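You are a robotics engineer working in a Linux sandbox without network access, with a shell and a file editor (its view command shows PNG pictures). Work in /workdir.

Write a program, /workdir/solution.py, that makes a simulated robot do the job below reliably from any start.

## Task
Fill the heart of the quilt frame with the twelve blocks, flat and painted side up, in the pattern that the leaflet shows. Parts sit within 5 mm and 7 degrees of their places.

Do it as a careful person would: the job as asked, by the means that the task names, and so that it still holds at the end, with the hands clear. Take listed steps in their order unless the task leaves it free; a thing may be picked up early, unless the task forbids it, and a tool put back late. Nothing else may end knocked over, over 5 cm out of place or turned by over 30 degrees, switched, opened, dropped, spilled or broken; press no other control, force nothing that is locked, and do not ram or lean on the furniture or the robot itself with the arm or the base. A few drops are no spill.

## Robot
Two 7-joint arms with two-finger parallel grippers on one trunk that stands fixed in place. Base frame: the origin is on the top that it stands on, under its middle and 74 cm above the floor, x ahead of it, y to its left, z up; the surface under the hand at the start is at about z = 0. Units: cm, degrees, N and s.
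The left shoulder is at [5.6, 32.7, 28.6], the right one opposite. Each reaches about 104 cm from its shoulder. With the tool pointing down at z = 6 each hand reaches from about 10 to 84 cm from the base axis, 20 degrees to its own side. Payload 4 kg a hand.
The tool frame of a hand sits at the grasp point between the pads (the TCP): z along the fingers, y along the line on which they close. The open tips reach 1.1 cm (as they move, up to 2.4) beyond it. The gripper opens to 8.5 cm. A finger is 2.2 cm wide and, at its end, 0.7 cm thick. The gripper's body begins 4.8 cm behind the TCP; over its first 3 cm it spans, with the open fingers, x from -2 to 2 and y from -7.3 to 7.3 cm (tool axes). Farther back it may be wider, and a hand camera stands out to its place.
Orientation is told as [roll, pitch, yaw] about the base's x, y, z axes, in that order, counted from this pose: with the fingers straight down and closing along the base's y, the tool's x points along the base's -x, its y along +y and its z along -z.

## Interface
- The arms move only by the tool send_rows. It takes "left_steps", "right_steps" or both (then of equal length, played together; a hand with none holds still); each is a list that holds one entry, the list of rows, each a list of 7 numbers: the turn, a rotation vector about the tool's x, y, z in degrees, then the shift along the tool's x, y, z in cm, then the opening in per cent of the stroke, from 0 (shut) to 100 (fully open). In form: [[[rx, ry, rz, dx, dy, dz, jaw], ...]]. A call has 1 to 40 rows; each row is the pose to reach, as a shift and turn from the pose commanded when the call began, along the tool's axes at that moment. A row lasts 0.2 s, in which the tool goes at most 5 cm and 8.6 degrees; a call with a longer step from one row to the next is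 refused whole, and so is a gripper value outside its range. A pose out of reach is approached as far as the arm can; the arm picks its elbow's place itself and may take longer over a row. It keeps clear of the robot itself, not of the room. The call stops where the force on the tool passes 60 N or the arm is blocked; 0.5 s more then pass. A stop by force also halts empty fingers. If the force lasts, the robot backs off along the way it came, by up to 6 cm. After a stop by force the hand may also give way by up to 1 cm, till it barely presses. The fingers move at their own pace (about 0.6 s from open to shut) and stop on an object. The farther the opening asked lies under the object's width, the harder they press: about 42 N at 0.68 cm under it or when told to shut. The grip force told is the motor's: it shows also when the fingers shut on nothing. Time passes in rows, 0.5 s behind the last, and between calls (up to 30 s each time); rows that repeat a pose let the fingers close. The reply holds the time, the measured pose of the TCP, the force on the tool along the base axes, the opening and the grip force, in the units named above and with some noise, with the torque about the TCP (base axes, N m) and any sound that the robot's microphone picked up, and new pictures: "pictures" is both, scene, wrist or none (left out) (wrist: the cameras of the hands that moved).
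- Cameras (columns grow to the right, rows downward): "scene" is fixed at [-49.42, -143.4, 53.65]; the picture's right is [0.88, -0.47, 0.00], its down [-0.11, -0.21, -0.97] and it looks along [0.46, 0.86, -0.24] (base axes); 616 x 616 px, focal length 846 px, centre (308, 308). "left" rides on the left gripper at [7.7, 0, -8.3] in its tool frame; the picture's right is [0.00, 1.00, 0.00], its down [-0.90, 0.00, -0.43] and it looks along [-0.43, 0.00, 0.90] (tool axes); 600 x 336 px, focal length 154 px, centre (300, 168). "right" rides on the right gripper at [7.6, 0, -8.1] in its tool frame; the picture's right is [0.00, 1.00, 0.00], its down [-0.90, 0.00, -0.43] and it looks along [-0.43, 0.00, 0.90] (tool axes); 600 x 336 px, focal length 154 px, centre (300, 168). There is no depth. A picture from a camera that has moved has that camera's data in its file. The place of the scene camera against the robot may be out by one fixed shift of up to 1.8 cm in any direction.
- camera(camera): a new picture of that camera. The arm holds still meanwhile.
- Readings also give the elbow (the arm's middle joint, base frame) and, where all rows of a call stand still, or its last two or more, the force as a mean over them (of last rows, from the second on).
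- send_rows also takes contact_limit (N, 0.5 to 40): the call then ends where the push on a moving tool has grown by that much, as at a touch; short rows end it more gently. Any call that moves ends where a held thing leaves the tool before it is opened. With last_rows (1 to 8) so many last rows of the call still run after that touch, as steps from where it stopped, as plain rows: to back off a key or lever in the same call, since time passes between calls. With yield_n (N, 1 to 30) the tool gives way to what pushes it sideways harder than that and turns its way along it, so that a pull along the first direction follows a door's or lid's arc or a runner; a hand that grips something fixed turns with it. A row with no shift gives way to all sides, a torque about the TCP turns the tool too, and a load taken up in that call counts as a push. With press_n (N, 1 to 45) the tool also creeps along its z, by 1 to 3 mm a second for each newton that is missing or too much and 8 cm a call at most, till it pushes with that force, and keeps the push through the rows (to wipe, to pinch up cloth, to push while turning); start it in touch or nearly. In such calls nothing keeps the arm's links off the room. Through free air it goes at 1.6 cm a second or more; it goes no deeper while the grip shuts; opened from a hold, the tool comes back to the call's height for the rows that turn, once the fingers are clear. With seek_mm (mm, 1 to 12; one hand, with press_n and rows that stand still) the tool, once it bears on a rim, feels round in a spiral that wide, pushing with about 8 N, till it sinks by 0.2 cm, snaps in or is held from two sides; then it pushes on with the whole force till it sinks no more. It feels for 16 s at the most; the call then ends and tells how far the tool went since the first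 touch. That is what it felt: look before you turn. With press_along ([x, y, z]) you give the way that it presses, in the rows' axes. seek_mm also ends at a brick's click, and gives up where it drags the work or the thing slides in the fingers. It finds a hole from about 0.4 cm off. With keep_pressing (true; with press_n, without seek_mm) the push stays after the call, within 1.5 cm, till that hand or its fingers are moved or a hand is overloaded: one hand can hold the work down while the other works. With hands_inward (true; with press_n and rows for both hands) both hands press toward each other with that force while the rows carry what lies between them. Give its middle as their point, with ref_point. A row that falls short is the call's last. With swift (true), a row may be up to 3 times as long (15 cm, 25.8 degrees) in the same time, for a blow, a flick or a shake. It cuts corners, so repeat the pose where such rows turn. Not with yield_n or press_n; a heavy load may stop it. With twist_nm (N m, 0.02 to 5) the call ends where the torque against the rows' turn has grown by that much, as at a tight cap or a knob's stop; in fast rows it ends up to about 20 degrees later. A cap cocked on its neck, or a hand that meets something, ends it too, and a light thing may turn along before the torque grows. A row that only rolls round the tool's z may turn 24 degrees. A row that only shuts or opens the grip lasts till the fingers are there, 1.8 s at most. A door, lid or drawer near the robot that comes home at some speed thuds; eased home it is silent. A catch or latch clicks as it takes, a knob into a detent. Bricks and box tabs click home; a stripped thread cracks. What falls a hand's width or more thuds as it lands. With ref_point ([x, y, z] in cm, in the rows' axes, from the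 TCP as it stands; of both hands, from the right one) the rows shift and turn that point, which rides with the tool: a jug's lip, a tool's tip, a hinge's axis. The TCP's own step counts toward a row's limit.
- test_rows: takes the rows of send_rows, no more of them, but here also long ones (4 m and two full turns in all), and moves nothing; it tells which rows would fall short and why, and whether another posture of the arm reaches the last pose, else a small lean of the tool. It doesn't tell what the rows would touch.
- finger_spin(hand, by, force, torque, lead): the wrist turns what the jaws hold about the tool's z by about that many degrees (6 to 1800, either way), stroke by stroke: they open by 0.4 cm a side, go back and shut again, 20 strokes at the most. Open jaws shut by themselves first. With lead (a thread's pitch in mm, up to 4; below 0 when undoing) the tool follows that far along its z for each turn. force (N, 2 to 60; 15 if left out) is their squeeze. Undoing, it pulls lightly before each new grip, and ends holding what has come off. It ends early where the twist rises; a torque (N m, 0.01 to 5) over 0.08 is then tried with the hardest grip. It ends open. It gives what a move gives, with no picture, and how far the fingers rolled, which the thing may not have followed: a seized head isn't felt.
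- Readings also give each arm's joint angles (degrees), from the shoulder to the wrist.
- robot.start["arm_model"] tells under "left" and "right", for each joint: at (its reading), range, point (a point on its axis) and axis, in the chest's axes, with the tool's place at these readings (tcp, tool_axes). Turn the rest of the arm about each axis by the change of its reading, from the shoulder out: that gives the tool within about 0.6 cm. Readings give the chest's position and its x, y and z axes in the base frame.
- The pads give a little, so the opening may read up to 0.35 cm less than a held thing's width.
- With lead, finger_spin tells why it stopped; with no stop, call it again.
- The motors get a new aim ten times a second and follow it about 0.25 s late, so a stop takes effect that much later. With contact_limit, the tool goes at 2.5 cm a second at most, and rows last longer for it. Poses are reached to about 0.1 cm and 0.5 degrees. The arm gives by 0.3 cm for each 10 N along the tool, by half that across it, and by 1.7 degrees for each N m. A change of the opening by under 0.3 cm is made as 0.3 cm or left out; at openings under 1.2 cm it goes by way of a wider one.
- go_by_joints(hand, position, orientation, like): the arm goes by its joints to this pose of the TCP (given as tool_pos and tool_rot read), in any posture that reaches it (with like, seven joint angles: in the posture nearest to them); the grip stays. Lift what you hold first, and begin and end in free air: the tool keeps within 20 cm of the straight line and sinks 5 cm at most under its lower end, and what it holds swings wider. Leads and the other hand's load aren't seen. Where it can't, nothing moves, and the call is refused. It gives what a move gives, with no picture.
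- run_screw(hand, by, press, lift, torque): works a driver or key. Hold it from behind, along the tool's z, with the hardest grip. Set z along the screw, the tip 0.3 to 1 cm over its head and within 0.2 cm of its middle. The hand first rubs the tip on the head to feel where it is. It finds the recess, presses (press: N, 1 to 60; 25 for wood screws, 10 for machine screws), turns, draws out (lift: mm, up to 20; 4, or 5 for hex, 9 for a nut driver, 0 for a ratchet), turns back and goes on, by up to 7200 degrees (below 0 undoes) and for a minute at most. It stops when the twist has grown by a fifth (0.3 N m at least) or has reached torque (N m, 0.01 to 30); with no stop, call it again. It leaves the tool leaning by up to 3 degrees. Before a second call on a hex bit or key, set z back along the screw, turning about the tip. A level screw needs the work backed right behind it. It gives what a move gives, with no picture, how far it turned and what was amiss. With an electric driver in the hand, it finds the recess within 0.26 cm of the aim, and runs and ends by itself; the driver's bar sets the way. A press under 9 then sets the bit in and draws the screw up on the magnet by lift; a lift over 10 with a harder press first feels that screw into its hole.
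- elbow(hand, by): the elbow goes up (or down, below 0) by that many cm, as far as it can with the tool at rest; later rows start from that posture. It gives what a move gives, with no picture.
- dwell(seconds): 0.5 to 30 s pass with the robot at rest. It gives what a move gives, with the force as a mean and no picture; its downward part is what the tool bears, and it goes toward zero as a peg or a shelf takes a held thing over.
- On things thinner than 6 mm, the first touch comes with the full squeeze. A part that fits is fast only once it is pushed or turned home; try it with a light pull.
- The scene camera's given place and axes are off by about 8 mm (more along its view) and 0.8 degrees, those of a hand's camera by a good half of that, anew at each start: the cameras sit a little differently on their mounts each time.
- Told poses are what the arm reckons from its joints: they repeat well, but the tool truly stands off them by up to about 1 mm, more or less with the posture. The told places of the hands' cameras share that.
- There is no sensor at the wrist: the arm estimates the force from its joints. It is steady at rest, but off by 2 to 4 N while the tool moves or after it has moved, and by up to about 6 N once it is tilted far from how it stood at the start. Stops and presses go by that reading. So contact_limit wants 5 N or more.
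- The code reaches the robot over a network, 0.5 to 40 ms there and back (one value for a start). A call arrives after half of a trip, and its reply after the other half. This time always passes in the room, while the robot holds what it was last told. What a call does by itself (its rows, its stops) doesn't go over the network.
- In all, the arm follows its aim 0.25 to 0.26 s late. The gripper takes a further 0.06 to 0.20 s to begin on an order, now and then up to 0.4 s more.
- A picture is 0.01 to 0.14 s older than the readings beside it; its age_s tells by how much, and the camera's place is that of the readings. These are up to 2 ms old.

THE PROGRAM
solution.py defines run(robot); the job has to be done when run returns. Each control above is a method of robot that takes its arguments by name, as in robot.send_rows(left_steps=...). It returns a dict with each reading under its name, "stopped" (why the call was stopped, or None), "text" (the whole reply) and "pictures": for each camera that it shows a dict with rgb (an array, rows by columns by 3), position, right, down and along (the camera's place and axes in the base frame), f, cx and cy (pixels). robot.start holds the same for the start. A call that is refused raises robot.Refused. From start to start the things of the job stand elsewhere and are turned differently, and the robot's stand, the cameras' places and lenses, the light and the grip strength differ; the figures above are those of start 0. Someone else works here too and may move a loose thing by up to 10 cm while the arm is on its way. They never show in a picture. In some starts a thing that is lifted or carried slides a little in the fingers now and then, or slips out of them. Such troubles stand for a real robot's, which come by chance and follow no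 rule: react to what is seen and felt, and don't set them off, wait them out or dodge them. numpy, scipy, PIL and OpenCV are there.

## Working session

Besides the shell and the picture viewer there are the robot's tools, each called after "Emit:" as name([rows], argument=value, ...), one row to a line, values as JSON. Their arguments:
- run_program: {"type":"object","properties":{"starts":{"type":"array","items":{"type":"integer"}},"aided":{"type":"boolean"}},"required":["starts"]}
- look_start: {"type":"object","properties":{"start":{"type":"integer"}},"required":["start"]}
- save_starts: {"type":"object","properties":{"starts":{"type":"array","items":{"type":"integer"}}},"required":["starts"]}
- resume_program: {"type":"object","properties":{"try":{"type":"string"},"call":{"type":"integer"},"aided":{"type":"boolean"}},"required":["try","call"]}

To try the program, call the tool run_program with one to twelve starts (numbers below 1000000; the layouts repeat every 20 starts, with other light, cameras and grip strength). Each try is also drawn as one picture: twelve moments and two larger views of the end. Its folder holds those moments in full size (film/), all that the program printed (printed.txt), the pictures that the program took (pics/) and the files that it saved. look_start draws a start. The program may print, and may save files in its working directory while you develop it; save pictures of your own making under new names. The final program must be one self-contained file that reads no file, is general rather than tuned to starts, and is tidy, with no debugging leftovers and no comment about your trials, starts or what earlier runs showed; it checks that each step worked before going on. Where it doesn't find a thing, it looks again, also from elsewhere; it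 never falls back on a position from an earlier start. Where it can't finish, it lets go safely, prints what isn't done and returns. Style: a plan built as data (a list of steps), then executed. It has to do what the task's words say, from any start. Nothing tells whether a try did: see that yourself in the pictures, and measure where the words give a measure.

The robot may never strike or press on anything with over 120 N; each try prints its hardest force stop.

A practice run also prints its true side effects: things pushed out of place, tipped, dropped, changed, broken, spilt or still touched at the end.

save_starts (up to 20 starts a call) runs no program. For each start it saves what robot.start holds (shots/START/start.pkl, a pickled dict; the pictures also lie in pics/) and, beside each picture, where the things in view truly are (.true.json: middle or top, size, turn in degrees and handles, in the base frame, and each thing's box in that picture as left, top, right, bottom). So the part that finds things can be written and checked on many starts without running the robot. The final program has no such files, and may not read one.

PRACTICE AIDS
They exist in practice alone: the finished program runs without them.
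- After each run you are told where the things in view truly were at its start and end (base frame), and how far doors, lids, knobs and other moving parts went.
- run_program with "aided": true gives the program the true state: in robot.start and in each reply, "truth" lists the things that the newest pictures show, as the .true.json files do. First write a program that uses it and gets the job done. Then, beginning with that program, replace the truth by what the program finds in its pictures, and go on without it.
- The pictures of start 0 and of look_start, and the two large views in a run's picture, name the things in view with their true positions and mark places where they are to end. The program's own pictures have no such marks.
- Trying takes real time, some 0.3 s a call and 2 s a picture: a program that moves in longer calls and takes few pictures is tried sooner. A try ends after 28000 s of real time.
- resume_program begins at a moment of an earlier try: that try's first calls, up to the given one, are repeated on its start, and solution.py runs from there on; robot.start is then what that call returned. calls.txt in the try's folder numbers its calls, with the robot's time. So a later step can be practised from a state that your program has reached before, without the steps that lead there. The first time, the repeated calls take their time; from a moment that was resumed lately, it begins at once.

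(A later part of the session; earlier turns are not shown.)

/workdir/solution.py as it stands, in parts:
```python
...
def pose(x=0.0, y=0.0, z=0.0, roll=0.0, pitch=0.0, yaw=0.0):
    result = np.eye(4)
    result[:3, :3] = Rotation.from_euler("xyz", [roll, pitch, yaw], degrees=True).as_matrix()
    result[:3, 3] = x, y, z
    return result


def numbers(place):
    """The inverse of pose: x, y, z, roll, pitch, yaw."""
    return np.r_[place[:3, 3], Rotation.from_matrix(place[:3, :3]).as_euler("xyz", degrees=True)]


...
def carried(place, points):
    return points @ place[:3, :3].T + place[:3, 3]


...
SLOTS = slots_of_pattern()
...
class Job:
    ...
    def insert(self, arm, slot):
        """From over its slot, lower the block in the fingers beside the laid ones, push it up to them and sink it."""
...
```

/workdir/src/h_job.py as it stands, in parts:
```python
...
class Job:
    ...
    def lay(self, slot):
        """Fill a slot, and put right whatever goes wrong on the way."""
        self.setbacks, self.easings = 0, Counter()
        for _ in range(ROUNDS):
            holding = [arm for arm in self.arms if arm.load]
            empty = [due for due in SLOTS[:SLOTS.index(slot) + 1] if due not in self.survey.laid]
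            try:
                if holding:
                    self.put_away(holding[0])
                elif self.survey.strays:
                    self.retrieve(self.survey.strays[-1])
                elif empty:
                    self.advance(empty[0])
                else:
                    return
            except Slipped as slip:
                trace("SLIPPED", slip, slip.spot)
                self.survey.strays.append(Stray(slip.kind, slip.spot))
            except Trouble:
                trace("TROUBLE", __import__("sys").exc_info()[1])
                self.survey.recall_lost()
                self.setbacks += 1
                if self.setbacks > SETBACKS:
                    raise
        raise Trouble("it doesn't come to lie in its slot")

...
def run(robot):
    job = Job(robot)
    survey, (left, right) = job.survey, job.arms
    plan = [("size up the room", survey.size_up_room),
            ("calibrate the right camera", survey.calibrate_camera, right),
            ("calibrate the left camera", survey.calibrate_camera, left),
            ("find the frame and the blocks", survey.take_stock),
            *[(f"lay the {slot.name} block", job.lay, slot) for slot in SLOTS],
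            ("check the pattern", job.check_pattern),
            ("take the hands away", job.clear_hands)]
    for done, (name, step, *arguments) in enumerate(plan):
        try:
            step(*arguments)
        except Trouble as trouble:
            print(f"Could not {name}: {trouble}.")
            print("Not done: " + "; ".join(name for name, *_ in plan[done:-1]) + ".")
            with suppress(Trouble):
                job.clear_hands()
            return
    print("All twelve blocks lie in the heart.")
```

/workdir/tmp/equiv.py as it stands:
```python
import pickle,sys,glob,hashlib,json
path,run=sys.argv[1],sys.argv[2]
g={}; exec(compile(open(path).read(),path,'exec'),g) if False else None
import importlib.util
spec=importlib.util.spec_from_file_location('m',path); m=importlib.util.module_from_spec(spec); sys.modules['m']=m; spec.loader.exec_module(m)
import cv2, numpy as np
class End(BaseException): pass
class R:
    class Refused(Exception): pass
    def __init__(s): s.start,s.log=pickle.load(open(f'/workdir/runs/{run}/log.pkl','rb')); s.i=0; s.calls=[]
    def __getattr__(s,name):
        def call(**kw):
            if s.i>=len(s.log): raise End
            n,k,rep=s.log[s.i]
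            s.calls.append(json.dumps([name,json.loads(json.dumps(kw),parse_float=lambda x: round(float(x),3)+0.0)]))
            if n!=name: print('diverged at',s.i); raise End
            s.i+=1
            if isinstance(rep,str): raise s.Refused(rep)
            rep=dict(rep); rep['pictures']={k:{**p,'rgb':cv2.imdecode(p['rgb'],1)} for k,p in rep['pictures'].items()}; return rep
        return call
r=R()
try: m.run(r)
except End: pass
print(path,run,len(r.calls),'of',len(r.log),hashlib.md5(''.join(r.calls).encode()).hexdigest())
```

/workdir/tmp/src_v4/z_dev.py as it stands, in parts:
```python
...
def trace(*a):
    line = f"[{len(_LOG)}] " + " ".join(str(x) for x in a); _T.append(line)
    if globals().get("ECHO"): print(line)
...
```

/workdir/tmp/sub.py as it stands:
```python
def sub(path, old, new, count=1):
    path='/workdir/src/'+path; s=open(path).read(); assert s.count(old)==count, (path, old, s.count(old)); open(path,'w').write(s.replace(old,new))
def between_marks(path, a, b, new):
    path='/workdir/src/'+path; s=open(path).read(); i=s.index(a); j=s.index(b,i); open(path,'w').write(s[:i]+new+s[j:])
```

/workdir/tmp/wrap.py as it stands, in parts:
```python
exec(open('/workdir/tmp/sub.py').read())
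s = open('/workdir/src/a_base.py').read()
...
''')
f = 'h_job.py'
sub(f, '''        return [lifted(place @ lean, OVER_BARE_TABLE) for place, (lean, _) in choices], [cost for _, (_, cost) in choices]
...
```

View /workdir/start0/pics/000_scene.png

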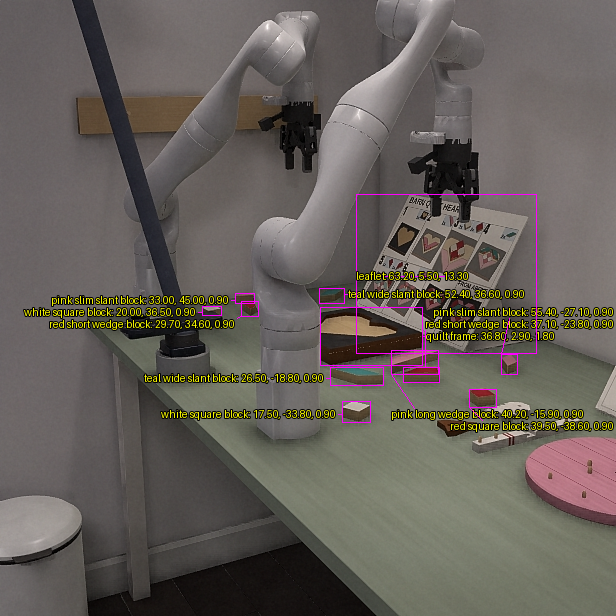

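Emit:
run_program(starts=[40,41,42,43,44,45,46,47,48,49])

```text
start 40: the program ran to its end; ended at 636 s after 326 calls; force stops 0; side effects: none; picture: runs/021_start40/film.png
truly, at the start (base frame, cm): quilt frame middle [36.8, 2.9, 1.8], turned -88.0 degrees; pink long wedge block middle [40.2, -15.9, 0.9], turned 13.0 degrees; pink long wedge block middle [34.0, 22.7, 0.9], turned 160.0 degrees; teal wide slant block middle [52.4, 36.7, 0.9], turned 41.0 degrees; teal wide slant block middle [26.5, -18.8, 0.9], turned -70.0 degrees; red short wedge block middle [37.1, -23.8, 0.9], turned -27.0 degrees; red short wedge block middle [29.7, 34.7, 0.9], turned -95.0 degrees; pink slim slant block middle [55.4, -27.0, 0.9], turned -117.0 degrees; pink slim slant block middle [33.0, 45.0, 0.9], turned 167.0 degrees; red square block middle [15.7, 27.3, 0.9], turned 93.0 degrees; white square block middle [17.5, -33.8, 0.9], turned -64.0 degrees; white square block middle [20.0, 36.5, 0.9], turned -176.0 degrees; red square block middle [39.5, -38.6, 0.9], turned 79.0 degrees; leaflet middle [63.2, 5.5, 13.3], turned -90.0 degrees
truly, at the end (base frame, cm): quilt frame middle [36.8, 2.9, 1.8], turned -88.0 degrees; pink long wedge block middle [34.5, -0.9, 3.5], turned -43.0 degrees; pink long wedge block middle [34.2, 6.4, 3.5], turned -133.0 degrees; teal wide slant block middle [40.1, 7.6, 3.5], turned -43.0 degrees; teal wide slant block middle [40.5, -1.6, 3.5], turned 48.0 degrees; red short wedge block middle [41.2, 11.3, 3.5], turned -43.0 degrees; red short wedge block middle [41.9, -5.2, 3.5], turned -133.0 degrees; pink slim slant block middle [43.7, 6.8, 3.5], turned -89.0 degrees; pink slim slant block middle [44.0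, -0.4, 3.5], turned 93.0 degrees; red square block middle [40.1, 3.0, 3.5], turned 137.0 degrees; white square block middle [37.8, 0.6, 3.5], turned -43.0 degrees; white square block middle [37.7, 5.3, 3.5], turned -133.0 degrees; red square block middle [35.4, 2.8, 3.5], turned 137.0 degrees; white arrow shaft middle [35.8, -54.0, 1.2], turned 0.0 degrees; white arrow feather middle [40.0, -45.1, 0.5], turned 8.0 degrees; brown arrow head middle [28.9, -46.3, 0.5], turned -15.0 degrees
All twelve blocks lie in the heart.

start 41: the program ran to its end; ended at 780 s after 388 calls; force stops 0; side effects: none; picture: runs/021_start41/film.png
truly, at the start (base frame, cm): quilt frame middle [39.6, 3.1, 1.8], turned 92.0 degrees; pink long wedge block middle [36.7, -14.7, 0.9], turned 17.0 degrees; pink long wedge block middle [43.5, 25.8, 0.9], turned 6.0 degrees; teal wide slant block middle [34.3, 35.7, 0.9], turned 3.0 degrees; teal wide slant block middle [18.0, -36.6, 0.9], turned -10.0 degrees; red short wedge block middle [37.0, -31.5, 0.9], turned -86.0 degrees; red short wedge block middle [25.3, 25.8, 0.9], turned -157.0 degrees; pink slim slant block middle [23.7, -15.8, 0.9], turned 84.0 degrees; pink slim slant block middle [51.0, 35.2, 0.9], turned 167.0 degrees; white square block middle [30.0, -23.9, 0.9], turned -135.0 degrees; white square block middle [58.5, 38.9, 0.9], turned -79.0 degrees; red square block middle [42.8, -23.4, 0.9], turned -157.0 degrees; leaflet middle [62.9, 3.7, 13.3], turned -91.0 degrees
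truly, at the end (base frame, cm): quilt frame middle [39.6, 3.1, 1.8], turned 92.0 degrees; pink long wedge block middle [42.3, -0.4, 3.5], turned 47.0 degrees; pink long wedge block middle [42.0, 6.8, 3.5], turned 137.0 degrees; teal wide slant block middle [36.4, -1.7, 3.5], turned 137.0 degrees; teal wide slant block middle [36.0, 7.6, 3.5], turned 47.0 degrees; red short wedge block middle [35.4, -5.5, 3.5], turned 138.0 degrees; red short wedge block middle [34.5, 11.3, 3.5], turned 47.0 degrees; pink slim slant block middle [32.8, -1.0, 3.5], turned 92.0 degrees; pink slim slant block middle [32.4, 6.3, 3.5], turned 94.0 degrees; red square block middle [36.2, 3.0, 3.5], turned 47.0 degrees; white square block middle [38.5, 5.4, 3.5], turned -133.0 degrees; white square block middle [38.7, 0.7, 3.5], turned -133.0 degrees; red square block middle [40.9, 3.2, 3.5], turned -133.0 degrees; white arrow shaft middle [35.8, -54.0, 1.2], turned 0.0 degrees; white arrow feather middle [40.0, -45.1, 0.5], turned 8.0 degrees; brown arrow head middle [28.9, -46.3, 0.5], turned -15.0 degrees
All twelve blocks lie in the heart.

start 42: the program ran to its end; ended at 753 s after 370 calls; force stops 0; side effects: none; picture: runs/021_start42/film.png
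truly, at the start (base frame, cm): quilt frame middle [24.6, 2.3, 1.8], turned 79.0 degrees; pink long wedge block middle [41.9, -24.7, 0.9], turned 90.0 degrees; pink long wedge block middle [41.8, 24.0, 0.9], turned 144.0 degrees; teal wide slant block middle [45.9, 42.1, 0.9], turned -112.0 degrees; teal wide slant block middle [16.0, -36.9, 0.9], turned 92.0 degrees; red short wedge block middle [32.8, -34.3, 0.9], turned 171.0 degrees; red short wedge block middle [25.6, 25.4, 0.9], turned 76.0 degrees; pink slim slant block middle [31.7, -18.7, 0.9], turned 24.0 degrees; pink slim slant block middle [56.5, 34.5, 0.9], turned 22.0 degrees; red square block middle [17.2, 35.1, 0.9], turned 112.0 degrees; white square block middle [49.3, -18.6, 0.9], turned 29.0 degrees; white square block middle [25.0, 35.4, 0.9], turned -98.0 degrees; red square block middle [33.0, -27.5, 0.9], turned -65.0 degrees; leaflet middle [61.6, 7.9, 13.3], turned -89.0 degrees
truly, at the end (base frame, cm): quilt frame middle [24.6, 2.3, 1.8], turned 79.0 degrees; pink long wedge block middle [27.8, 5.3, 3.5], turned 124.0 degrees; pink long wedge block middle [26.4, -1.7, 3.5], turned 34.0 degrees; teal wide slant block middle [20.4, -1.6, 3.5], turned -56.0 degrees; teal wide slant block middle [22.2, 7.6, 3.5], turned -146.0 degrees; red short wedge block middle [18.6, -4.8, 3.5], turned 124.0 degrees; red short wedge block middle [21.7, 11.2, 3.5], turned 34.0 degrees; pink slim slant block middle [16.9, 0.1, 3.5], turned 78.0 degrees; pink slim slant block middle [18.4, 7.2, 3.5], turned 79.0 degrees; red square block middle [21.3, 3.0, 3.5], turned -56.0 degrees; white square block middle [24.1, 4.9, 3.5], turned 124.0 degrees; white square block middle [23.2, 0.3, 3.5], turned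 124.0 degrees; red square block middle [25.9, 2.1, 3.5], turned -56.0 degrees; white arrow shaft middle [35.8, -54.0, 1.2], turned 0.0 degrees; white arrow feather middle [40.0, -45.1, 0.5], turned 8.0 degrees; brown arrow head middle [28.9, -46.3, 0.5], turned -15.0 degrees
All twelve blocks lie in the heart.

start 43: the program ran to its end; ended at 540 s after 293 calls; force stops 0; side effects: none; picture: runs/021_start43/film.png
truly, at the start (base frame, cm): quilt frame middle [34.8, 5.6, 1.8], turned -100.0 degrees; pink long wedge block middle [41.3, -18.1, 0.9], turned 75.0 degrees; pink long wedge block middle [40.7, 23.7, 0.9], turned 176.0 degrees; teal wide slant block middle [41.8, 40.6, 0.9], turned 22.0 degrees; teal wide slant block middle [27.1, -16.0, 0.9], turned 176.0 degrees; red short wedge block middle [49.7, -26.3, 0.9], turned -41.0 degrees; red short wedge block middle [26.2, 28.9, 0.9], turned -124.0 degrees; pink slim slant block middle [22.3, -30.6, 0.9], turned -16.0 degrees; pink slim slant block middle [39.7, 32.3, 0.9], turned -93.0 degrees; red square block middle [14.6, 21.2, 0.9], turned 47.0 degrees; white square block middle [39.7, -34.5, 0.9], turned 74.0 degrees; white square block middle [17.0, 42.7, 0.9], turned -111.0 degrees; red square block middle [21.2, -22.7, 0.9], turned -34.0 degrees; leaflet middle [61.7, 1.9, 13.3], turned -92.0 degrees
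truly, at the end (base frame, cm): quilt frame middle [34.8, 5.6, 1.8], turned -100.0 degrees; pink long wedge block middle [31.8, 2.4, 3.5], turned -54.0 degrees; pink long wedge block middle [32.9, 9.5, 3.5], turned -145.0 degrees; teal wide slant block middle [39.0, 9.6, 3.5], turned -55.0 degrees; teal wide slant block middle [37.5, 0.5, 3.5], turned -145.0 degrees; red short wedge block middle [40.8, 13.0, 3.5], turned -56.0 degrees; red short wedge block middle [38.0, -3.2, 3.5], turned -145.0 degrees; pink slim slant block middle [42.4, 7.9, 3.5], turned 79.0 degrees; pink slim slant block middle [41.2, 1.0, 3.5], turned -99.0 degrees; red square block middle [33.5, 5.8, 3.5], turned 35.0 degrees; white square block middle [35.4, 3.1, 3.5], turned 125.0 degrees; white square block middle [36.2, 7.8, 3.5], turned -145.0 degrees; red square block middle [38.1, 5.0, 3.5], turned 35.0 degrees; white arrow shaft middle [35.8, -54.0, 1.2], turned 0.0 degrees; white arrow feather middle [40.0, -45.1, 0.5], turned 8.0 degrees; brown arrow head middle [28.9, -46.3, 0.5], turned -15.0 degrees
All twelve blocks lie in the heart.

start 44: the program ran to its end; ended at 522 s after 291 calls; force stops 0; side effects: none; picture: runs/021_start44/film.png
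truly, at the start (base frame, cm): quilt frame middle [39.0, 7.2, 1.8], turned -90.0 degrees; pink long wedge block middle [34.3, -31.1, 0.9], turned 104.0 degrees; pink long wedge block middle [39.2, 25.1, 0.9], turned 3.0 degrees; teal wide slant block middle [51.7, 34.1, 0.9], turned 175.0 degrees; teal wide slant block middle [15.5, -4.8, 0.9], turned -157.0 degrees; red short wedge block middle [19.6, -25.3, 0.9], turned -24.0 degrees; red short wedge block middle [46.8, 44.2, 0.9], turned 91.0 degrees; pink slim slant block middle [56.1, -21.8, 0.9], turned 119.0 degrees; pink slim slant block middle [25.2, 34.5, 0.9], turned 78.0 degrees; red square block middle [15.2, 24.9, 0.9], turned 42.0 degrees; white square block middle [32.8, -12.0, 0.9], turned -36.0 degrees; white square block middle [36.8, 41.2, 0.9], turned 141.0 degrees; red square block middle [50.9, -32.3, 0.9], turned 113.0 degrees; leaflet middle [63.2, 5.5, 13.3], turned -90.0 degrees
truly, at the end (base frame, cm): quilt frame middle [39.0, 7.2, 1.8], turned -90.0 degrees; pink long wedge block middle [36.5, 10.8, 3.5], turned -136.0 degrees; pink long wedge block middle [36.6, 3.6, 3.5], turned -46.0 degrees; teal wide slant block middle [42.5, 11.9, 3.5], turned 135.0 degrees; teal wide slant block middle [42.5, 2.5, 3.5], turned -135.0 degrees; red short wedge block middle [43.7, 15.5, 3.5], turned -46.0 degrees; red short wedge block middle [43.7, -1.1, 3.5], turned -135.0 degrees; pink slim slant block middle [46.1, 10.7, 3.5], turned 90.0 degrees; pink slim slant block middle [46.1, 3.5, 3.5], turned 91.0 degrees; red square block middle [42.4, 7.3, 3.5], turned 45.0 degrees; white square block middle [40.1, 4.9, 3.5], turned -45.0 degrees; white square block middle [40.1, 9.6, 3.5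], turned 45.0 degrees; red square block middle [37.7, 7.3, 3.5], turned 135.0 degrees; white arrow shaft middle [35.8, -54.0, 1.2], turned 0.0 degrees; white arrow feather middle [40.0, -45.1, 0.5], turned 8.0 degrees; brown arrow head middle [28.9, -46.3, 0.5], turned -15.0 degrees
All twelve blocks lie in the heart.

start 45: the program ran to its end; ended at 504 s after 284 calls; force stops 0; side effects: none; picture: runs/021_start45/film.png
truly, at the start (base frame, cm): quilt frame middle [27.5, 30.5, 1.8], turned -92.0 degrees; pink long wedge block middle [36.8, 8.2, 0.9], turned -85.0 degrees; pink long wedge block middle [32.5, 48.6, 0.9], turned -174.0 degrees; teal wide slant block middle [34.2, 61.4, 0.9], turned 96.0 degrees; teal wide slant block middle [21.7, 8.8, 0.9], turned -176.0 degrees; red short wedge block middle [37.9, -7.5, 0.9], turned 12.0 degrees; red short wedge block middle [4.7, 65.4, 0.9], turned -124.0 degrees; pink slim slant block middle [24.7, -3.7, 0.9], turned -106.0 degrees; pink slim slant block middle [42.6, 58.2, 0.9], turned -158.0 degrees; red square block middle [17.5, 54.8, 0.9], turned -97.0 degrees; white square block middle [42.7, 0.2, 0.9], turned -81.0 degrees; white square block middle [24.0, 63.9, 0.9], turned -146.0 degrees; red square block middle [25.8, -14.4, 0.9], turned -101.0 degrees; white arrow feather middle [35.0, -20.1, 0.5], turned 8.0 degrees; leaflet middle [56.6, 28.7, 13.3], turned -93.0 degrees; brown arrow head middle [23.9, -21.3, 0.5], turned -15.0 degrees
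truly, at the end (base frame, cm): quilt frame middle [27.5, 30.5, 1.8], turned -92.0 degrees; pink long wedge block middle [25.0, 26.9, 3.5], turned -47.0 degrees; pink long wedge block middle [25.2, 34.2, 3.5], turned -137.0 degrees; teal wide slant block middle [31.2, 35.1, 3.5], turned 133.0 degrees; teal wide slant block middle [30.9, 25.8, 3.5], turned -137.0 degrees; red short wedge block middle [32.7, 38.7, 3.5], turned -47.0 degrees; red short wedge block middle [31.9, 22.1, 3.5], turned -137.0 degrees; pink slim slant block middle [34.9, 33.9, 3.5], turned -91.0 degrees; pink slim slant block middle [34.6, 26.8, 3.5], turned 87.0 degrees; red square block middle [31.0, 30.6, 3.5], turned -137.0 degrees; white square block middle [28.5, 28.2, 3.5], turned -46.0 degrees; white square block middle [28.7, 33.0, 3.5], turned -137.0 degrees; red square block middle [26.3, 30.6, 3.5], turned 44.0 degrees; leaflet middle [56.6, 28.7, 13.3], turned -93.0 degrees; round sign middle [30.8, -46.5, 2.1], turned -90.0 degrees; brown arrow shaft middle [30.8, -64.0, 1.2], turned 0.0 degrees
All twelve blocks lie in the heart.

start 46: the program ran to its end; ended at 605 s after 300 calls; force stops 0; side effects: none; picture: runs/021_start46/film.png
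truly, at the start (base frame, cm): quilt frame middle [33.3, 10.3, 1.8], turned -86.0 degrees; pink long wedge block middle [34.0, -16.4, 0.9], turned 161.0 degrees; pink long wedge block middle [43.7, 28.5, 0.9], turned -11.0 degrees; teal wide slant block middle [48.5, 38.3, 0.9], turned -75.0 degrees; teal wide slant block middle [52.0, -23.5, 0.9], turned -118.0 degrees; red short wedge block middle [32.6, -33.2, 0.9], turned 98.0 degrees; red short wedge block middle [21.4, 28.4, 0.9], turned -91.0 degrees; pink slim slant block middle [39.4, -31.0, 0.9], turned -109.0 degrees; pink slim slant block middle [25.6, 42.6, 0.9], turned 68.0 degrees; red square block middle [33.0, 32.5, 0.9], turned -166.0 degrees; white square block middle [20.3, -15.7, 0.9], turned 179.0 degrees; white square block middle [37.4, 41.6, 0.9], turned 167.0 degrees; red square block middle [44.3, -13.4, 0.9], turned -175.0 degrees; leaflet middle [63.2, 5.5, 13.3], turned -90.0 degrees
truly, at the end (base frame, cm): quilt frame middle [33.3, 10.3, 1.8], turned -86.0 degrees; pink long wedge block middle [31.1, 6.5, 3.5], turned -41.0 degrees; pink long wedge block middle [30.6, 13.7, 3.5], turned -131.0 degrees; teal wide slant block middle [36.4, 15.2, 3.5], turned -41.0 degrees; teal wide slant block middle [37.1, 6.0, 3.5], turned 49.0 degrees; red short wedge block middle [37.3, 19.0, 3.5], turned -41.0 degrees; red short wedge block middle [38.5, 2.4, 3.5], turned -131.0 degrees; pink slim slant block middle [40.1, 14.4, 3.5], turned -86.0 degrees; pink slim slant block middle [40.6, 7.0, 3.5], turned -86.0 degrees; red square block middle [36.7, 10.6, 3.5], turned 139.0 degrees; white square block middle [34.5, 8.0, 3.5], turned -131.0 degrees; white square block middle [34.1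, 12.8, 3.5], turned 139.0 degrees; red square block middle [32.0, 10.2, 3.5], turned -131.0 degrees; white arrow shaft middle [35.8, -54.0, 1.2], turned 0.0 degrees; white arrow feather middle [40.0, -45.1, 0.5], turned 8.0 degrees; brown arrow head middle [28.9, -46.3, 0.5], turned -15.0 degrees
All twelve blocks lie in the heart.

start 47: the program ran to its end; ended at 609 s after 306 calls; force stops 0; side effects: none; picture: runs/021_start47/film.png
truly, at the start (base frame, cm): quilt frame middle [16.0, 55.8, 1.8], turned -177.0 degrees; pink long wedge block middle [53.8, 11.9, 0.9], turned -100.0 degrees; pink long wedge block middle [43.1, 56.9, 0.9], turned 173.0 degrees; teal wide slant block middle [59.8, 79.3, 0.9], turned 5.0 degrees; teal wide slant block middle [41.0, 12.7, 0.9], turned 71.0 degrees; red short wedge block middle [31.0, 3.4, 0.9], turned -87.0 degrees; red short wedge block middle [44.9, 41.4, 0.9], turned 88.0 degrees; pink slim slant block middle [24.8, 24.6, 0.9], turned -11.0 degrees; pink slim slant block middle [16.7, 73.5, 0.9], turned 50.0 degrees; red square block middle [34.5, 67.0, 0.9], turned 7.0 degrees; white square block middle [32.3, 22.7, 0.9], turned -85.0 degrees; white square block middle [31.8, 75.1, 0.9], turned -5.0 degrees; red square block middle [38.6, 29.9, 0.9], turned 104.0 degrees; leaflet middle [62.7, 44.9, 13.3], turned -90.0 degrees; white arrow feather middle [40.0, -5.1, 0.5], turned 8.0 degrees; brown arrow head middle [28.9, -6.3, 0.5], turned -15.0 degrees
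truly, at the end (base frame, cm): quilt frame middle [16.0, 55.8, 1.8], turned -177.0 degrees; pink long wedge block middle [19.6, 58.4, 3.5], turned 138.0 degrees; pink long wedge block middle [12.3, 58.0, 3.5], turned -132.0 degrees; teal wide slant block middle [20.8, 52.5, 3.5], turned -132.0 degrees; teal wide slant block middle [11.5, 52.0, 3.5], turned 138.0 degrees; red short wedge block middle [24.5, 51.5, 3.5], turned -132.0 degrees; red short wedge block middle [8.0, 50.6, 3.5], turned 138.0 degrees; pink slim slant block middle [20.1, 48.9, 3.5], turned 3.0 degrees; pink slim slant block middle [12.8, 48.4, 3.5], turned -177.0 degrees; red square block middle [15.9, 57.0, 3.5], turned 138.0 degrees; white square block middle [18.4, 54.8, 3.5], turned -42.0 degrees; white square block middle [13.7, 54.6, 3.5], turned 138.0 degrees; red square block middle [16.1, 52.3, 3.5], turned -132.0 degrees; leaflet middle [62.7, 44.9, 13.3], turned -90.0 degrees; brown arrow shaft middle [35.8, -49.0, 1.2], turned 0.0 degrees; leaflet middle [63.2, -31.5, 13.3], turned -90.0 degrees
All twelve blocks lie in the heart.

start 48: the program ran to its end; ended at 605 s after 321 calls; force stops 0; side effects: none; picture: runs/021_start48/film.png
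truly, at the start (base frame, cm): quilt frame middle [30.7, 14.2, 1.8], turned -98.0 degrees; pink long wedge block middle [34.5, -21.6, 0.9], turned -90.0 degrees; pink long wedge block middle [41.7, 31.6, 0.9], turned 179.0 degrees; teal wide slant block middle [48.7, 51.6, 0.9], turned 142.0 degrees; teal wide slant block middle [26.5, -6.1, 0.9], turned -55.0 degrees; red short wedge block middle [44.6, -18.1, 0.9], turned -153.0 degrees; red short wedge block middle [32.9, 42.3, 0.9], turned 160.0 degrees; pink slim slant block middle [24.0, -26.4, 0.9], turned -13.0 degrees; pink slim slant block middle [17.6, 32.9, 0.9], turned 74.0 degrees; red square block middle [54.8, 34.6, 0.9], turned 161.0 degrees; white square block middle [38.9, -10.9, 0.9], turned 48.0 degrees; white square block middle [43.5, 42.2, 0.9], turned 139.0 degrees; red square block middle [10.0, -15.3, 0.9], turned -37.0 degrees; leaflet middle [61.2, 7.7, 13.3], turned -92.0 degrees
truly, at the end (base frame, cm): quilt frame middle [30.7, 14.2, 1.8], turned -98.0 degrees; pink long wedge block middle [28.7, 18.1, 3.5], turned -143.0 degrees; pink long wedge block middle [27.7, 11.0, 3.5], turned -53.0 degrees; teal wide slant block middle [34.8, 18.3, 3.5], turned 127.0 degrees; teal wide slant block middle [33.4, 9.0, 3.5], turned 37.0 degrees; red short wedge block middle [36.5, 21.7, 3.5], turned -53.0 degrees; red short wedge block middle [34.1, 5.2, 3.5], turned -143.0 degrees; pink slim slant block middle [38.2, 16.7, 3.5], turned 80.0 degrees; pink slim slant block middle [37.0, 9.5, 3.5], turned 82.0 degrees; red square block middle [29.4, 14.4, 3.5], turned 127.0 degrees; white square block middle [31.4, 11.7, 3.5], turned 37.0 degrees; white square block middle [32.0, 16.4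, 3.5], turned 37.0 degrees; red square block middle [34.0, 13.8, 3.5], turned -53.0 degrees; white arrow shaft middle [35.8, -44.0, 1.2], turned 0.0 degrees; round sign middle [35.8, -61.5, 2.1], turned -90.0 degrees; leaflet middle [63.2, -61.5, 13.3], turned -90.0 degrees
All twelve blocks lie in the heart.

start 49: the program ran to its end; ended at 508 s after 285 calls; force stops 0; side effects: none; picture: runs/021_start49/film.png
truly, at the start (base frame, cm): quilt frame middle [37.5, 3.9, 1.8], turned -88.0 degrees; pink long wedge block middle [9.8, -16.4, 0.9], turned 50.0 degrees; pink long wedge block middle [35.0, 21.0, 0.9], turned -176.0 degrees; teal wide slant block middle [30.1, 39.9, 0.9], turned -77.0 degrees; teal wide slant block middle [27.0, -16.2, 0.9], turned -141.0 degrees; red short wedge block middle [56.6, -23.0, 0.9], turned -66.0 degrees; red short wedge block middle [18.2, 31.2, 0.9], turned -136.0 degrees; pink slim slant block middle [26.4, -30.4, 0.9], turned 143.0 degrees; pink slim slant block middle [58.7, 38.9, 0.9], turned 120.0 degrees; red square block middle [29.7, 28.6, 0.9], turned 58.0 degrees; white square block middle [41.0, -14.7, 0.9], turned 175.0 degrees; white square block middle [46.0, 33.6, 0.9], turned 177.0 degrees; red square block middle [47.4, -28.6, 0.9], turned -20.0 degrees; leaflet middle [61.2, 8.3, 13.3], turned -89.0 degrees
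truly, at the end (base frame, cm): quilt frame middle [37.5, 3.9, 1.8], turned -88.0 degrees; pink long wedge block middle [35.2, 0.2, 3.5], turned -43.0 degrees; pink long wedge block middle [34.9, 7.5, 3.5], turned -133.0 degrees; teal wide slant block middle [40.8, 8.8, 3.5], turned 137.0 degrees; teal wide slant block middle [41.2, -0.6, 3.5], turned -133.0 degrees; red short wedge block middle [41.7, 12.4, 3.5], turned -42.0 degrees; red short wedge block middle [42.6, -4.2, 3.5], turned -133.0 degrees; pink slim slant block middle [44.4, 7.9, 3.5], turned -89.0 degrees; pink slim slant block middle [44.7, 0.6, 3.5], turned 93.0 degrees; red square block middle [40.9, 4.0, 3.5], turned -43.0 degrees; white square block middle [38.7, 1.6, 3.5], turned -133.0 degrees; white square block middle [38.5, 6.3, 3.5], turned 138.0 degrees; red square block middle [36.3, 3.9, 3.5], turned 48.0 degrees; white arrow shaft middle [35.8, -54.0, 1.2], turned 0.0 degrees; white arrow feather middle [40.0, -45.1, 0.5], turned 8.0 degrees; brown arrow head middle [28.9, -46.3, 0.5], turned -15.0 degrees
All twelve blocks lie in the heart.
```

```bash
cd /workdir && ls runs/021_start41 runs/021_start41/film | head -40; head -c 1500 runs/021_start41/calls.txt; echo; cat runs/021_start41/printed.txt; for s in 40 41 42 43 44 45 46 47 48 49; do echo $s $(grep -c -i -E 'left the tool|thud' runs/021_start$s/calls.txt) $(grep -c -i -E 'stopped|refus' runs/021_start$s/calls.txt); done
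```

```text
runs/021_start41:
calls.txt
film
film.png
pics
printed.txt
solution.py

runs/021_start41/film:
00_0s.png
01_38s.png
02_77s.png
03_107s.png
04_142s.png
05_187s.png
06_249s.png
07_315s.png
08_390s.png
09_487s.png
10_639s.png
11_780s.png
1 7.8 s go_by_joints
2 9.5 s go_by_joints
3 9.5 s camera
4 16.1 s go_by_joints
5 16.1 s camera
6 21.0 s go_by_joints
7 21.0 s camera
8 32.2 s go_by_joints
9 38.2 s go_by_joints
10 38.3 s camera
11 43.3 s go_by_joints
12 43.3 s camera
13 52.3 s go_by_joints
14 52.3 s camera
15 58.7 s send_rows
16 61.9 s go_by_joints
17 62.0 s camera
18 63.1 s send_rows
19 64.7 s send_rows
20 66.2 s send_rows
21 67.5 s send_rows
22 76.5 s go_by_joints
23 76.5 s camera
24 77.7 s send_rows
25 79.2 s send_rows
26 79.9 s send_rows
27 82.1 s send_rows
28 83.0 s send_rows
29 84.5 s send_rows
30 85.7 s send_rows
31 87.4 s send_rows
32 88.1 s send_rows
33 90.6 s send_rows
34 91.7 s send_rows
35 93.5 s send_rows
36 93.5 s camera
37 95.7 s send_rows
38 106.5 s go_by_joints
39 114.8 s go_by_joints
40 114.8 s camera
41 116.0 s send_rows
42 117.6 s send_rows
43 119.1 s send_rows
44 120.4 s send_rows
45 122.3 s go_by_joints
46 124.2 s go_by_joints
47 124.2 s camera
48 131.0 s go_by_joints
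49 131.0 s camera
50 142.1 s go_by_joints
51 142.1 s camera
52 153.4 s send_rows
53 155.1 s go_by_joints
54 156.2 s send_rows
55 158.5 s send_rows
56 159.5 s send_rows
57 160.8 s send_rows
58 161.9 s send_rows
59 163.0 s send_rows
60 165.7 s send_rows
61 166.6 s send_rows
62 168.5 s send_rows
63 171.4 s go_by_joints
64 171.4 s camera
65 176.6 s go_by_joints
66 176.7 s camera
67 186.7 s go_by_joints
68 186.8 s camera
69 197.8 s send_rows
70 199.2 s go_by_joints
71 200.3 s send_rows
72 202.8 s send_rows
73 203.5 s send_rows
7
All twelve blocks lie in the heart.
40 0 0
41 0 0
42 0 0
43 0 0
44 0 0
45 0 0
46 0 0
47 0 0
48 0 0
49 0 0
```

View /workdir/runs/021_start41/film.png

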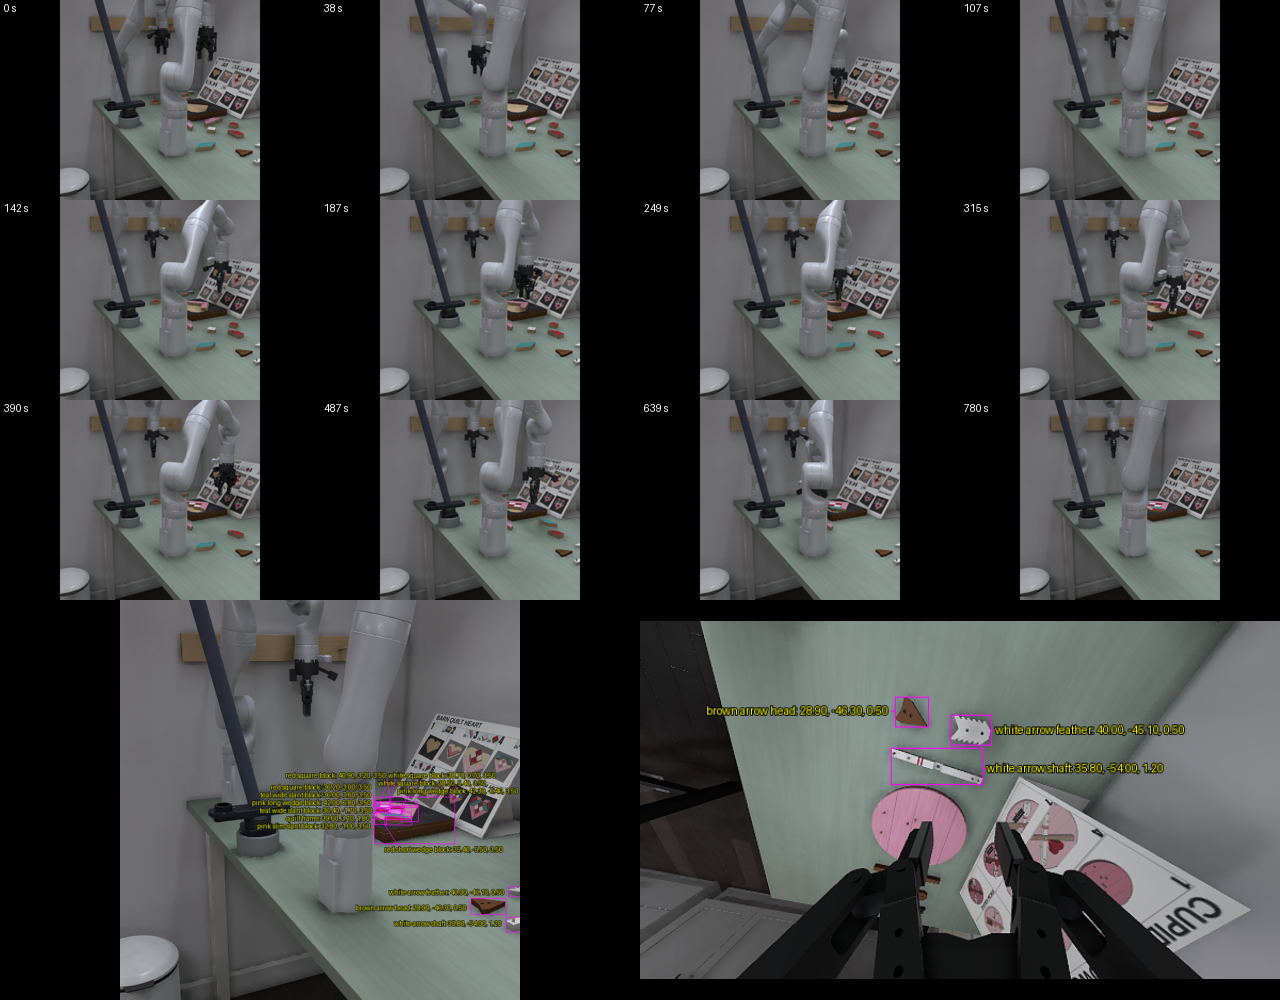

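```bash
cd /workdir && cat > tmp/ends21.txt <<'EOF'
40|36.8 2.9 -88|34.5 -0.9 -43|34.2 6.4 -133|40.1 7.6 -43|40.5 -1.6 48|41.2 11.3 -43|41.9 -5.2 -133|43.7 6.8 -89|44.0 -0.4 93|40.1 3.0 137|37.8 0.6 -43|37.7 5.3 -133|35.4 2.8 137
41|39.6 3.1 92|42.3 -0.4 47|42.0 6.8 137|36.4 -1.7 137|36.0 7.6 47|35.4 -5.5 138|34.5 11.3 47|32.8 -1.0 92|32.4 6.3 94|36.2 3.0 47|38.5 5.4 -133|38.7 0.7 -133|40.9 3.2 -133
42|24.6 2.3 79|27.8 5.3 124|26.4 -1.7 34|20.4 -1.6 -56|22.2 7.6 -146|18.6 -4.8 124|21.7 11.2 34|16.9 0.1 78|18.4 7.2 79|21.3 3.0 -56|24.1 4.9 124|23.2 0.3 124|25.9 2.1 -56
43|34.8 5.6 -100|31.8 2.4 -54|32.9 9.5 -145|39.0 9.6 -55|37.5 0.5 -145|40.8 13.0 -56|38.0 -3.2 -145|42.4 7.9 79|41.2 1.0 -99|33.5 5.8 35|35.4 3.1 125|36.2 7.8 -145|38.1 5.0 35
44|39.0 7.2 -90|36.5 10.8 -136|36.6 3.6 -46|42.5 11.9 135|42.5 2.5 -135|43.7 15.5 -46|43.7 -1.1 -135|46.1 10.7 90|46.1 3.5 91|42.4 7.3 45|40.1 4.9 -45|40.1 9.6 45|37.7 7.3 135
45|27.5 30.5 -92|25.0 26.9 -47|25.2 34.2 -137|31.2 35.1 133|30.9 25.8 -137|32.7 38.7 -47|31.9 22.1 -137|34.9 33.9 -91|34.6 26.8 87|31.0 30.6 -137|28.5 28.2 -46|28.7 33.0 -137|26.3 30.6 44
46|33.3 10.3 -86|31.1 6.5 -41|30.6 13.7 -131|36.4 15.2 -41|37.1 6.0 49|37.3 19.0 -41|38.5 2.4 -131|40.1 14.4 -86|40.6 7.0 -86|36.7 10.6 139|34.5 8.0 -131|34.1 12.8 139|32.0 10.2 -131
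47|16.0 55.8 -177|19.6 58.4 138|12.3 58.0 -132|20.8 52.5 -132|11.5 52.0 138|24.5 51.5 -132|8.0 50.6 138|20.1 48.9 3|12.8 48.4 -177|15.9 57.0 138|18.4 54.8 -42|13.7 54.6 138|16.1 52.3 -132
48|30.7 14.2 -98|28.7 18.1 -143|27.7 11.0 -53|34.8 18.3 127|33.4 9.0 37|36.5 21.7 -53|34.1 5.2 -143|38.2 16.7 80|37.0 9.5 82|29.4 14.4 127|31.4 11.7 37|32.0 16.4 37|34.0 13.8 -53
49|37.5 3.9 -88|35.2 0.2 -43|34.9 7.5 -133|40.8 8.8 137|41.2 -0.6 -133|41.7 12.4 -42|42.6 -4.2 -133|44.4 7.9 -89|44.7 0.6 93|40.9 4.0 -43|38.7 1.6 -133|38.5 6.3 138|36.3 3.9 48
EOF
cat > tmp/measure.py <<'EOF'
import sys; sys.path.insert(0,'/workdir')
from solution import *
names=['pink long wedge']*2+['teal wide slant']*2+['red short wedge']*2+['pink slim slant']*2+['red square','white square','white square','red square']
for line in open(sys.argv[1]):
    s,*rest=line.strip().split('|'); (fx,fy,fa),*blocks=[list(map(float,r.split())) for r in rest]
    frame=pose(fx,fy,yaw=fa); used=set(); worst=[]
    for n,(x,y,a) in zip(names,blocks):
        best=None
        for slot in SLOTS:
            if slot.kind.name!=n: continue
            o=slot.kind.outline; mid=np.r_[(o.min(0)+o.max(0))/2,0]
            p=frame@slot.place; d=np.linalg.norm(carried(p,mid)[:2]-[x,y]); m=90 if 'square' in n else 180
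            da=abs((numbers(p)[5]-a+m/2)%m-m/2)
            if best is None or d<best[0]: best=(d,da,slot)
        used.add(best[2]); worst.append(best[:2])
    print(s,len(used),'slots; worst %.1f mm, %.0f deg'%(np.max(worst,0)[0]*10,np.max(worst,0)[1]))
EOF
python3 tmp/measure.py tmp/ends21.txt; rm -rf __pycache__; ls runs/021_start41/pics | head -8; cat runs/021_start41/pics/$(ls runs/021_start41/pics | grep json | sed -n 10p)
python3 - <<'EOF'
for s in range(40,50):
    c=[l.split()[-1] for l in open(f'/workdir/runs/021_start{s}/calls.txt')]
    t=''.join({'go_by_joints':'g','camera':'C','send_rows':'.'}.get(x,'?') for x in c)
    print(s,t)
EOF
```

```text
40 12 slots; worst 3.0 mm, 1 deg
41 12 slots; worst 3.7 mm, 2 deg
42 12 slots; worst 3.9 mm, 1 deg
43 12 slots; worst 3.0 mm, 1 deg
44 12 slots; worst 2.2 mm, 1 deg
45 12 slots; worst 2.5 mm, 1 deg
46 12 slots; worst 2.7 mm, 0 deg
47 12 slots; worst 1.9 mm, 0 deg
48 12 slots; worst 3.5 mm, 2 deg
49 12 slots; worst 3.4 mm, 1 deg
000_left.json
000_left.png
000_right.json
000_right.png
000_scene.json
000_scene.png
004_right.json
004_right.png
{"position": [51.41, 26.54, 17.62], "right": [0.1026, -0.9947, -0.0014], "down": [-0.8966, -0.0931, 0.433], "along": [-0.4308, -0.0431, -0.9015], "f": 154.1, "cx": 300.0, "cy": 168.0, "age_s": 0.03}40 ggCgCgCggCgCgC.ggC....gC............CgC....gC............C.gC....gC...........C.gggC....ggCgg.....ggC....gC...........CgC....ggC...........C.gC......gCggCggC....gC...........C.ggC....gC...........CggC....ggC...........C.ggggC....gC...........CgC....gC...........C.g......gCggggC.gC....gC...........C.ggC....ggC...........CgCgg
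41 ggCgCgCggCgCgC.gC....gC............C.ggC....ggCgCgC.g.........gCgCgC.g.........C.gC......gCgCgC....gC...........CgggC....ggCgC.gggC....gC...........C.gggC....ggC...........CgCgCggC.g.........C.gC....ggC...........C.ggC....gg...gCgCgC....gC...........C.ggggC....ggC...........C.gggC....gC...........CgC....gCg....gCgCgC....gC...........C.gggC....gC...........CgC....gC...C...........CgCgCg
42 ggCgCgCggCgCgC.ggC....gC............C.gggC....ggC............C.gC....gC...........CggC....gC...........C.ggggC....gC...........C.gC....gg.....gggC....gC...........C.ggC....g....ggC....ggCgCgC.g....g....gC....gC...........C.gggC....ggC...........C.ggggC....gC...........C.ggggC......gggCgCgC....ggC...........C.gggg......gCgC.gC....ggC...........CgC....gC...........CgCgg
43 ggCgCgCggCgCgC.ggC....gC............CgC....gC............C.gC....gC...........C.gC....gC...........C.gggC....gg....gggC....gC...........C.ggggC....gC...........C.gC....gC...........CgC....ggC...........CgggC....gC...........CgC....ggC...........C.gggC....ggC...........CgC....gC...........CgCg
44 ggCgCgCggCgCgC.gC....gC............CgC....gC............C.ggC....gC...........C.gC....gC...........CggC....ggC...........C.gggC....gC...........C.gggC....gC...........CgC....ggC...........C.gC....ggC...........CgC....gC...........C.gggC....ggCgC.gC....gC...........CggC....ggC...........CgCg
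45 ggCgCgCgggCgCgC.gggC....gC............C.gggC....gC............C.gggC....gC...........C.gC....gC...........CgggC....ggC...........C.gC....gC...........C.gggC....gC...........C.gggC....gC...........C.gC....ggC...........CgC....ggC...........C.gC....gC...........CgC....gC...........CgCg
46 ggCgCgCggCgCgC.ggC....gC............C.gggC....gC............C.ggC....gC...........CggggC....gC...........CgC....gC...........C.gC....ggC...........C.ggC....gC...........C.gggC....ggC...........C.gggC....gC...........C.gggC....ggC...........C.g......gCgC.gC....ggC...........C.ggC....gC...........CgCg
47 ggCgCgCggCgCgCgCggCggCggCgggggCgggCgggC.ggC....gC............CgggC....ggC............C.gC....gC...........C.gC....ggC...........CggC....gC...........C.gC....gC...........C.ggC....ggC...........CggC....gggC...........C.gC....ggC...........CggC....ggC...........C.gC....ggC...........CgC....gC...........CgCg
48 ggCgCgCggCgCgC.gC....gC............C.ggC....gCgCgC....gC............C.gggC....ggC...........CggC....gC...........C.ggggC....gC...........C.gC....ggCgC.gC....gC...........C.gC....gC...........CggC....ggC...........C.gC....ggC...........CggC....gC...........C.g......gCgggC.gggC....gC...........C.ggggC....gC...........CgCg
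49 ggCgCgCggCgCgC.gC....gC............CgC....gC............C.ggC....gC...........C.gC....gC...........CgggC....gC...........C.gggC....gC...........C.gggC....gC...........CgC....ggC...........C.ggggC....ggC...........CggC....ggC...........C.ggggC....gggC...........CgC....gC...........CgCg
```

```bash
cd /workdir && cat > tmp/measure2.py <<'EOF'
import sys; sys.dont_write_bytecode=True; sys.path.insert(0,'/workdir')
from solution import *
np.set_printoptions(precision=1,suppress=True,linewidth=220)
names=['pink long wedge']*2+['teal wide slant']*2+['red short wedge']*2+['pink slim slant']*2+['red square','white square','white square','red square']
D={s:[] for s in SLOTS}
for line in open(sys.argv[1]):
    s,*rest=line.strip().split('|'); (fx,fy,fa),*blocks=[list(map(float,r.split())) for r in rest]
    frame=pose(fx,fy,yaw=fa)
    for n,(x,y,a) in zip(names,blocks):
        best=None
        for slot in SLOTS:
            if slot.kind.name!=n: continue
            o=slot.kind.outline; mid=np.r_[(o.min(0)+o.max(0))/2,0]
            d=(carried(np.linalg.inv(frame),np.array([x,y,0]))-carried(slot.place,mid))[:2]
            if best is None or np.linalg.norm(d)<np.linalg.norm(best[0]): best=(d,slot)
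        D[best[1]].append(best[0]*10)
for s,d in D.items():
    d=np.array(d); print('%-24s'%s.name,'mean',d.mean(0),'sd',d.std(0),'norms',np.linalg.norm(d,axis=1), 'len %.2f'%np.ptp(s.kind.outline[:,0]))
EOF
python3 tmp/measure2.py tmp/ends21.txt
```

```text
right pink long wedge    mean [ 0.3 -0.5] sd [0.5 0.6] norms [1.2 1.3 1.7 0.7 0.  0.9 0.7 0.2 1.3 0.3] len 13.29
left pink long wedge     mean [-0.1 -0.9] sd [0.6 0.5] norms [0.8 1.8 1.3 1.7 1.  0.3 0.6 1.3 1.2 1.1] len 13.29
middle red square        mean [ 0.  -0.9] sd [0.5 0.6] norms [2.1 1.2 1.3 1.2 1.4 0.6 1.  0.4 1.2 0.4] len 3.27
right white square       mean [-0.5 -1.6] sd [0.5 0.6] norms [2.9 1.9 2.2 1.8 1.4 1.8 1.6 1.3 1.6 1. ] len 3.27
left white square        mean [ 0.2 -1.7] sd [0.7 0.6] norms [2.2 2.2 2.7 2.  1.  1.7 2.3 0.9 2.2 1.2] len 3.27
middle red square        mean [-0.2 -2. ] sd [0.9 0.6] norms [3.  2.  2.3 2.5 2.2 2.5 2.  1.3 2.8 2. ] len 3.27
right teal wide slant    mean [-1.5 -1.1] sd [0.7 0.7] norms [1.8 2.4 2.4 2.5 1.4 2.2 2.7 1.1 2.  1.8] len 9.89
left teal wide slant     mean [ 1.3 -1.4] sd [0.5 0.6] norms [2.6 2.6 2.8 2.1 1.4 1.  2.1 1.9 2.  1.3] len 9.89
right red short wedge    mean [-1.  -1.2] sd [0.9 0.9] norms [1.  0.2 3.4 3.  1.5 1.9 2.3 1.2 2.2 1. ] len 6.58
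left red short wedge     mean [ 0.6 -1.8] sd [0.9 1.2] norms [1.9 3.4 3.9 2.1 1.5 0.8 2.3 1.4 1.9 3.4] len 6.58
right pink slim slant    mean [-0.1 -1.1] sd [1.3 0.9] norms [1.3 1.9 1.8 2.1 1.4 1.5 2.5 0.3 3.5 1.3] len 6.91
left pink slim slant     mean [-0.5 -1.1] sd [1.  0.8] norms [1.8 3.7 0.7 1.2 1.4 1.  1.3 1.6 1.5 2.3] len 6.91
```

```bash
cd /workdir && cp solution.py tmp/final_021.py && python3 - <<'EOF'
exec(open('/workdir/tmp/sub.py').read())
f='h_job.py'
sub(f,'''                trace("SLIPPED", slip, slip.spot)
''','''                print(f"Setback: {slip}.")
''')
sub(f,'''            except Trouble:
                trace("TROUBLE", __import__("sys").exc_info()[1])
''','''            except Trouble as trouble:
                print(f"Setback: {trouble}.")
''')
sub(f,'''        except Trouble as trouble:
            print(f"Could not {name}: {trouble}.")
            print("Not done: " + "; ".join(name for name, *_ in plan[done:-1]) + ".")
''','''        except Exception as trouble:        # whatever it is, the hands have to let go safely
            print(f"Could not {name}: {trouble}.")
            print("Not done: " + "; ".join([name] + [later for later, *_ in plan[done + 1:-1]]) + ".")
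''')
EOF
./build.sh final && diff tmp/final_021.py solution.py; python3 tmp/lint.py; OMP_NUM_THREADS=1 python3 -B tmp/equiv.py solution.py 019_start34
```

```text
1944a1945
>                 print(f"Setback: {slip}.")
1946c1947,1948
<             except Trouble:
---
>             except Trouble as trouble:
>                 print(f"Setback: {trouble}.")
1988c1990
<         except Trouble as trouble:
---
>         except Exception as trouble:        # whatever it is, the hands have to let go safely
1990c1992
<             print("Not done: " + "; ".join(name for name, *_ in plan[done:-1]) + ".")
---
>             print("Not done: " + "; ".join([name] + [later for later, *_ in plan[done + 1:-1]]) + ".")
unused def run
unused arg edges eye
Setback: the pink slim slant block has left the fingers.
All twelve blocks lie in the heart.
solution.py 019_start34 313 of 313 291da6a1abc394459903ec2346b24a53
```

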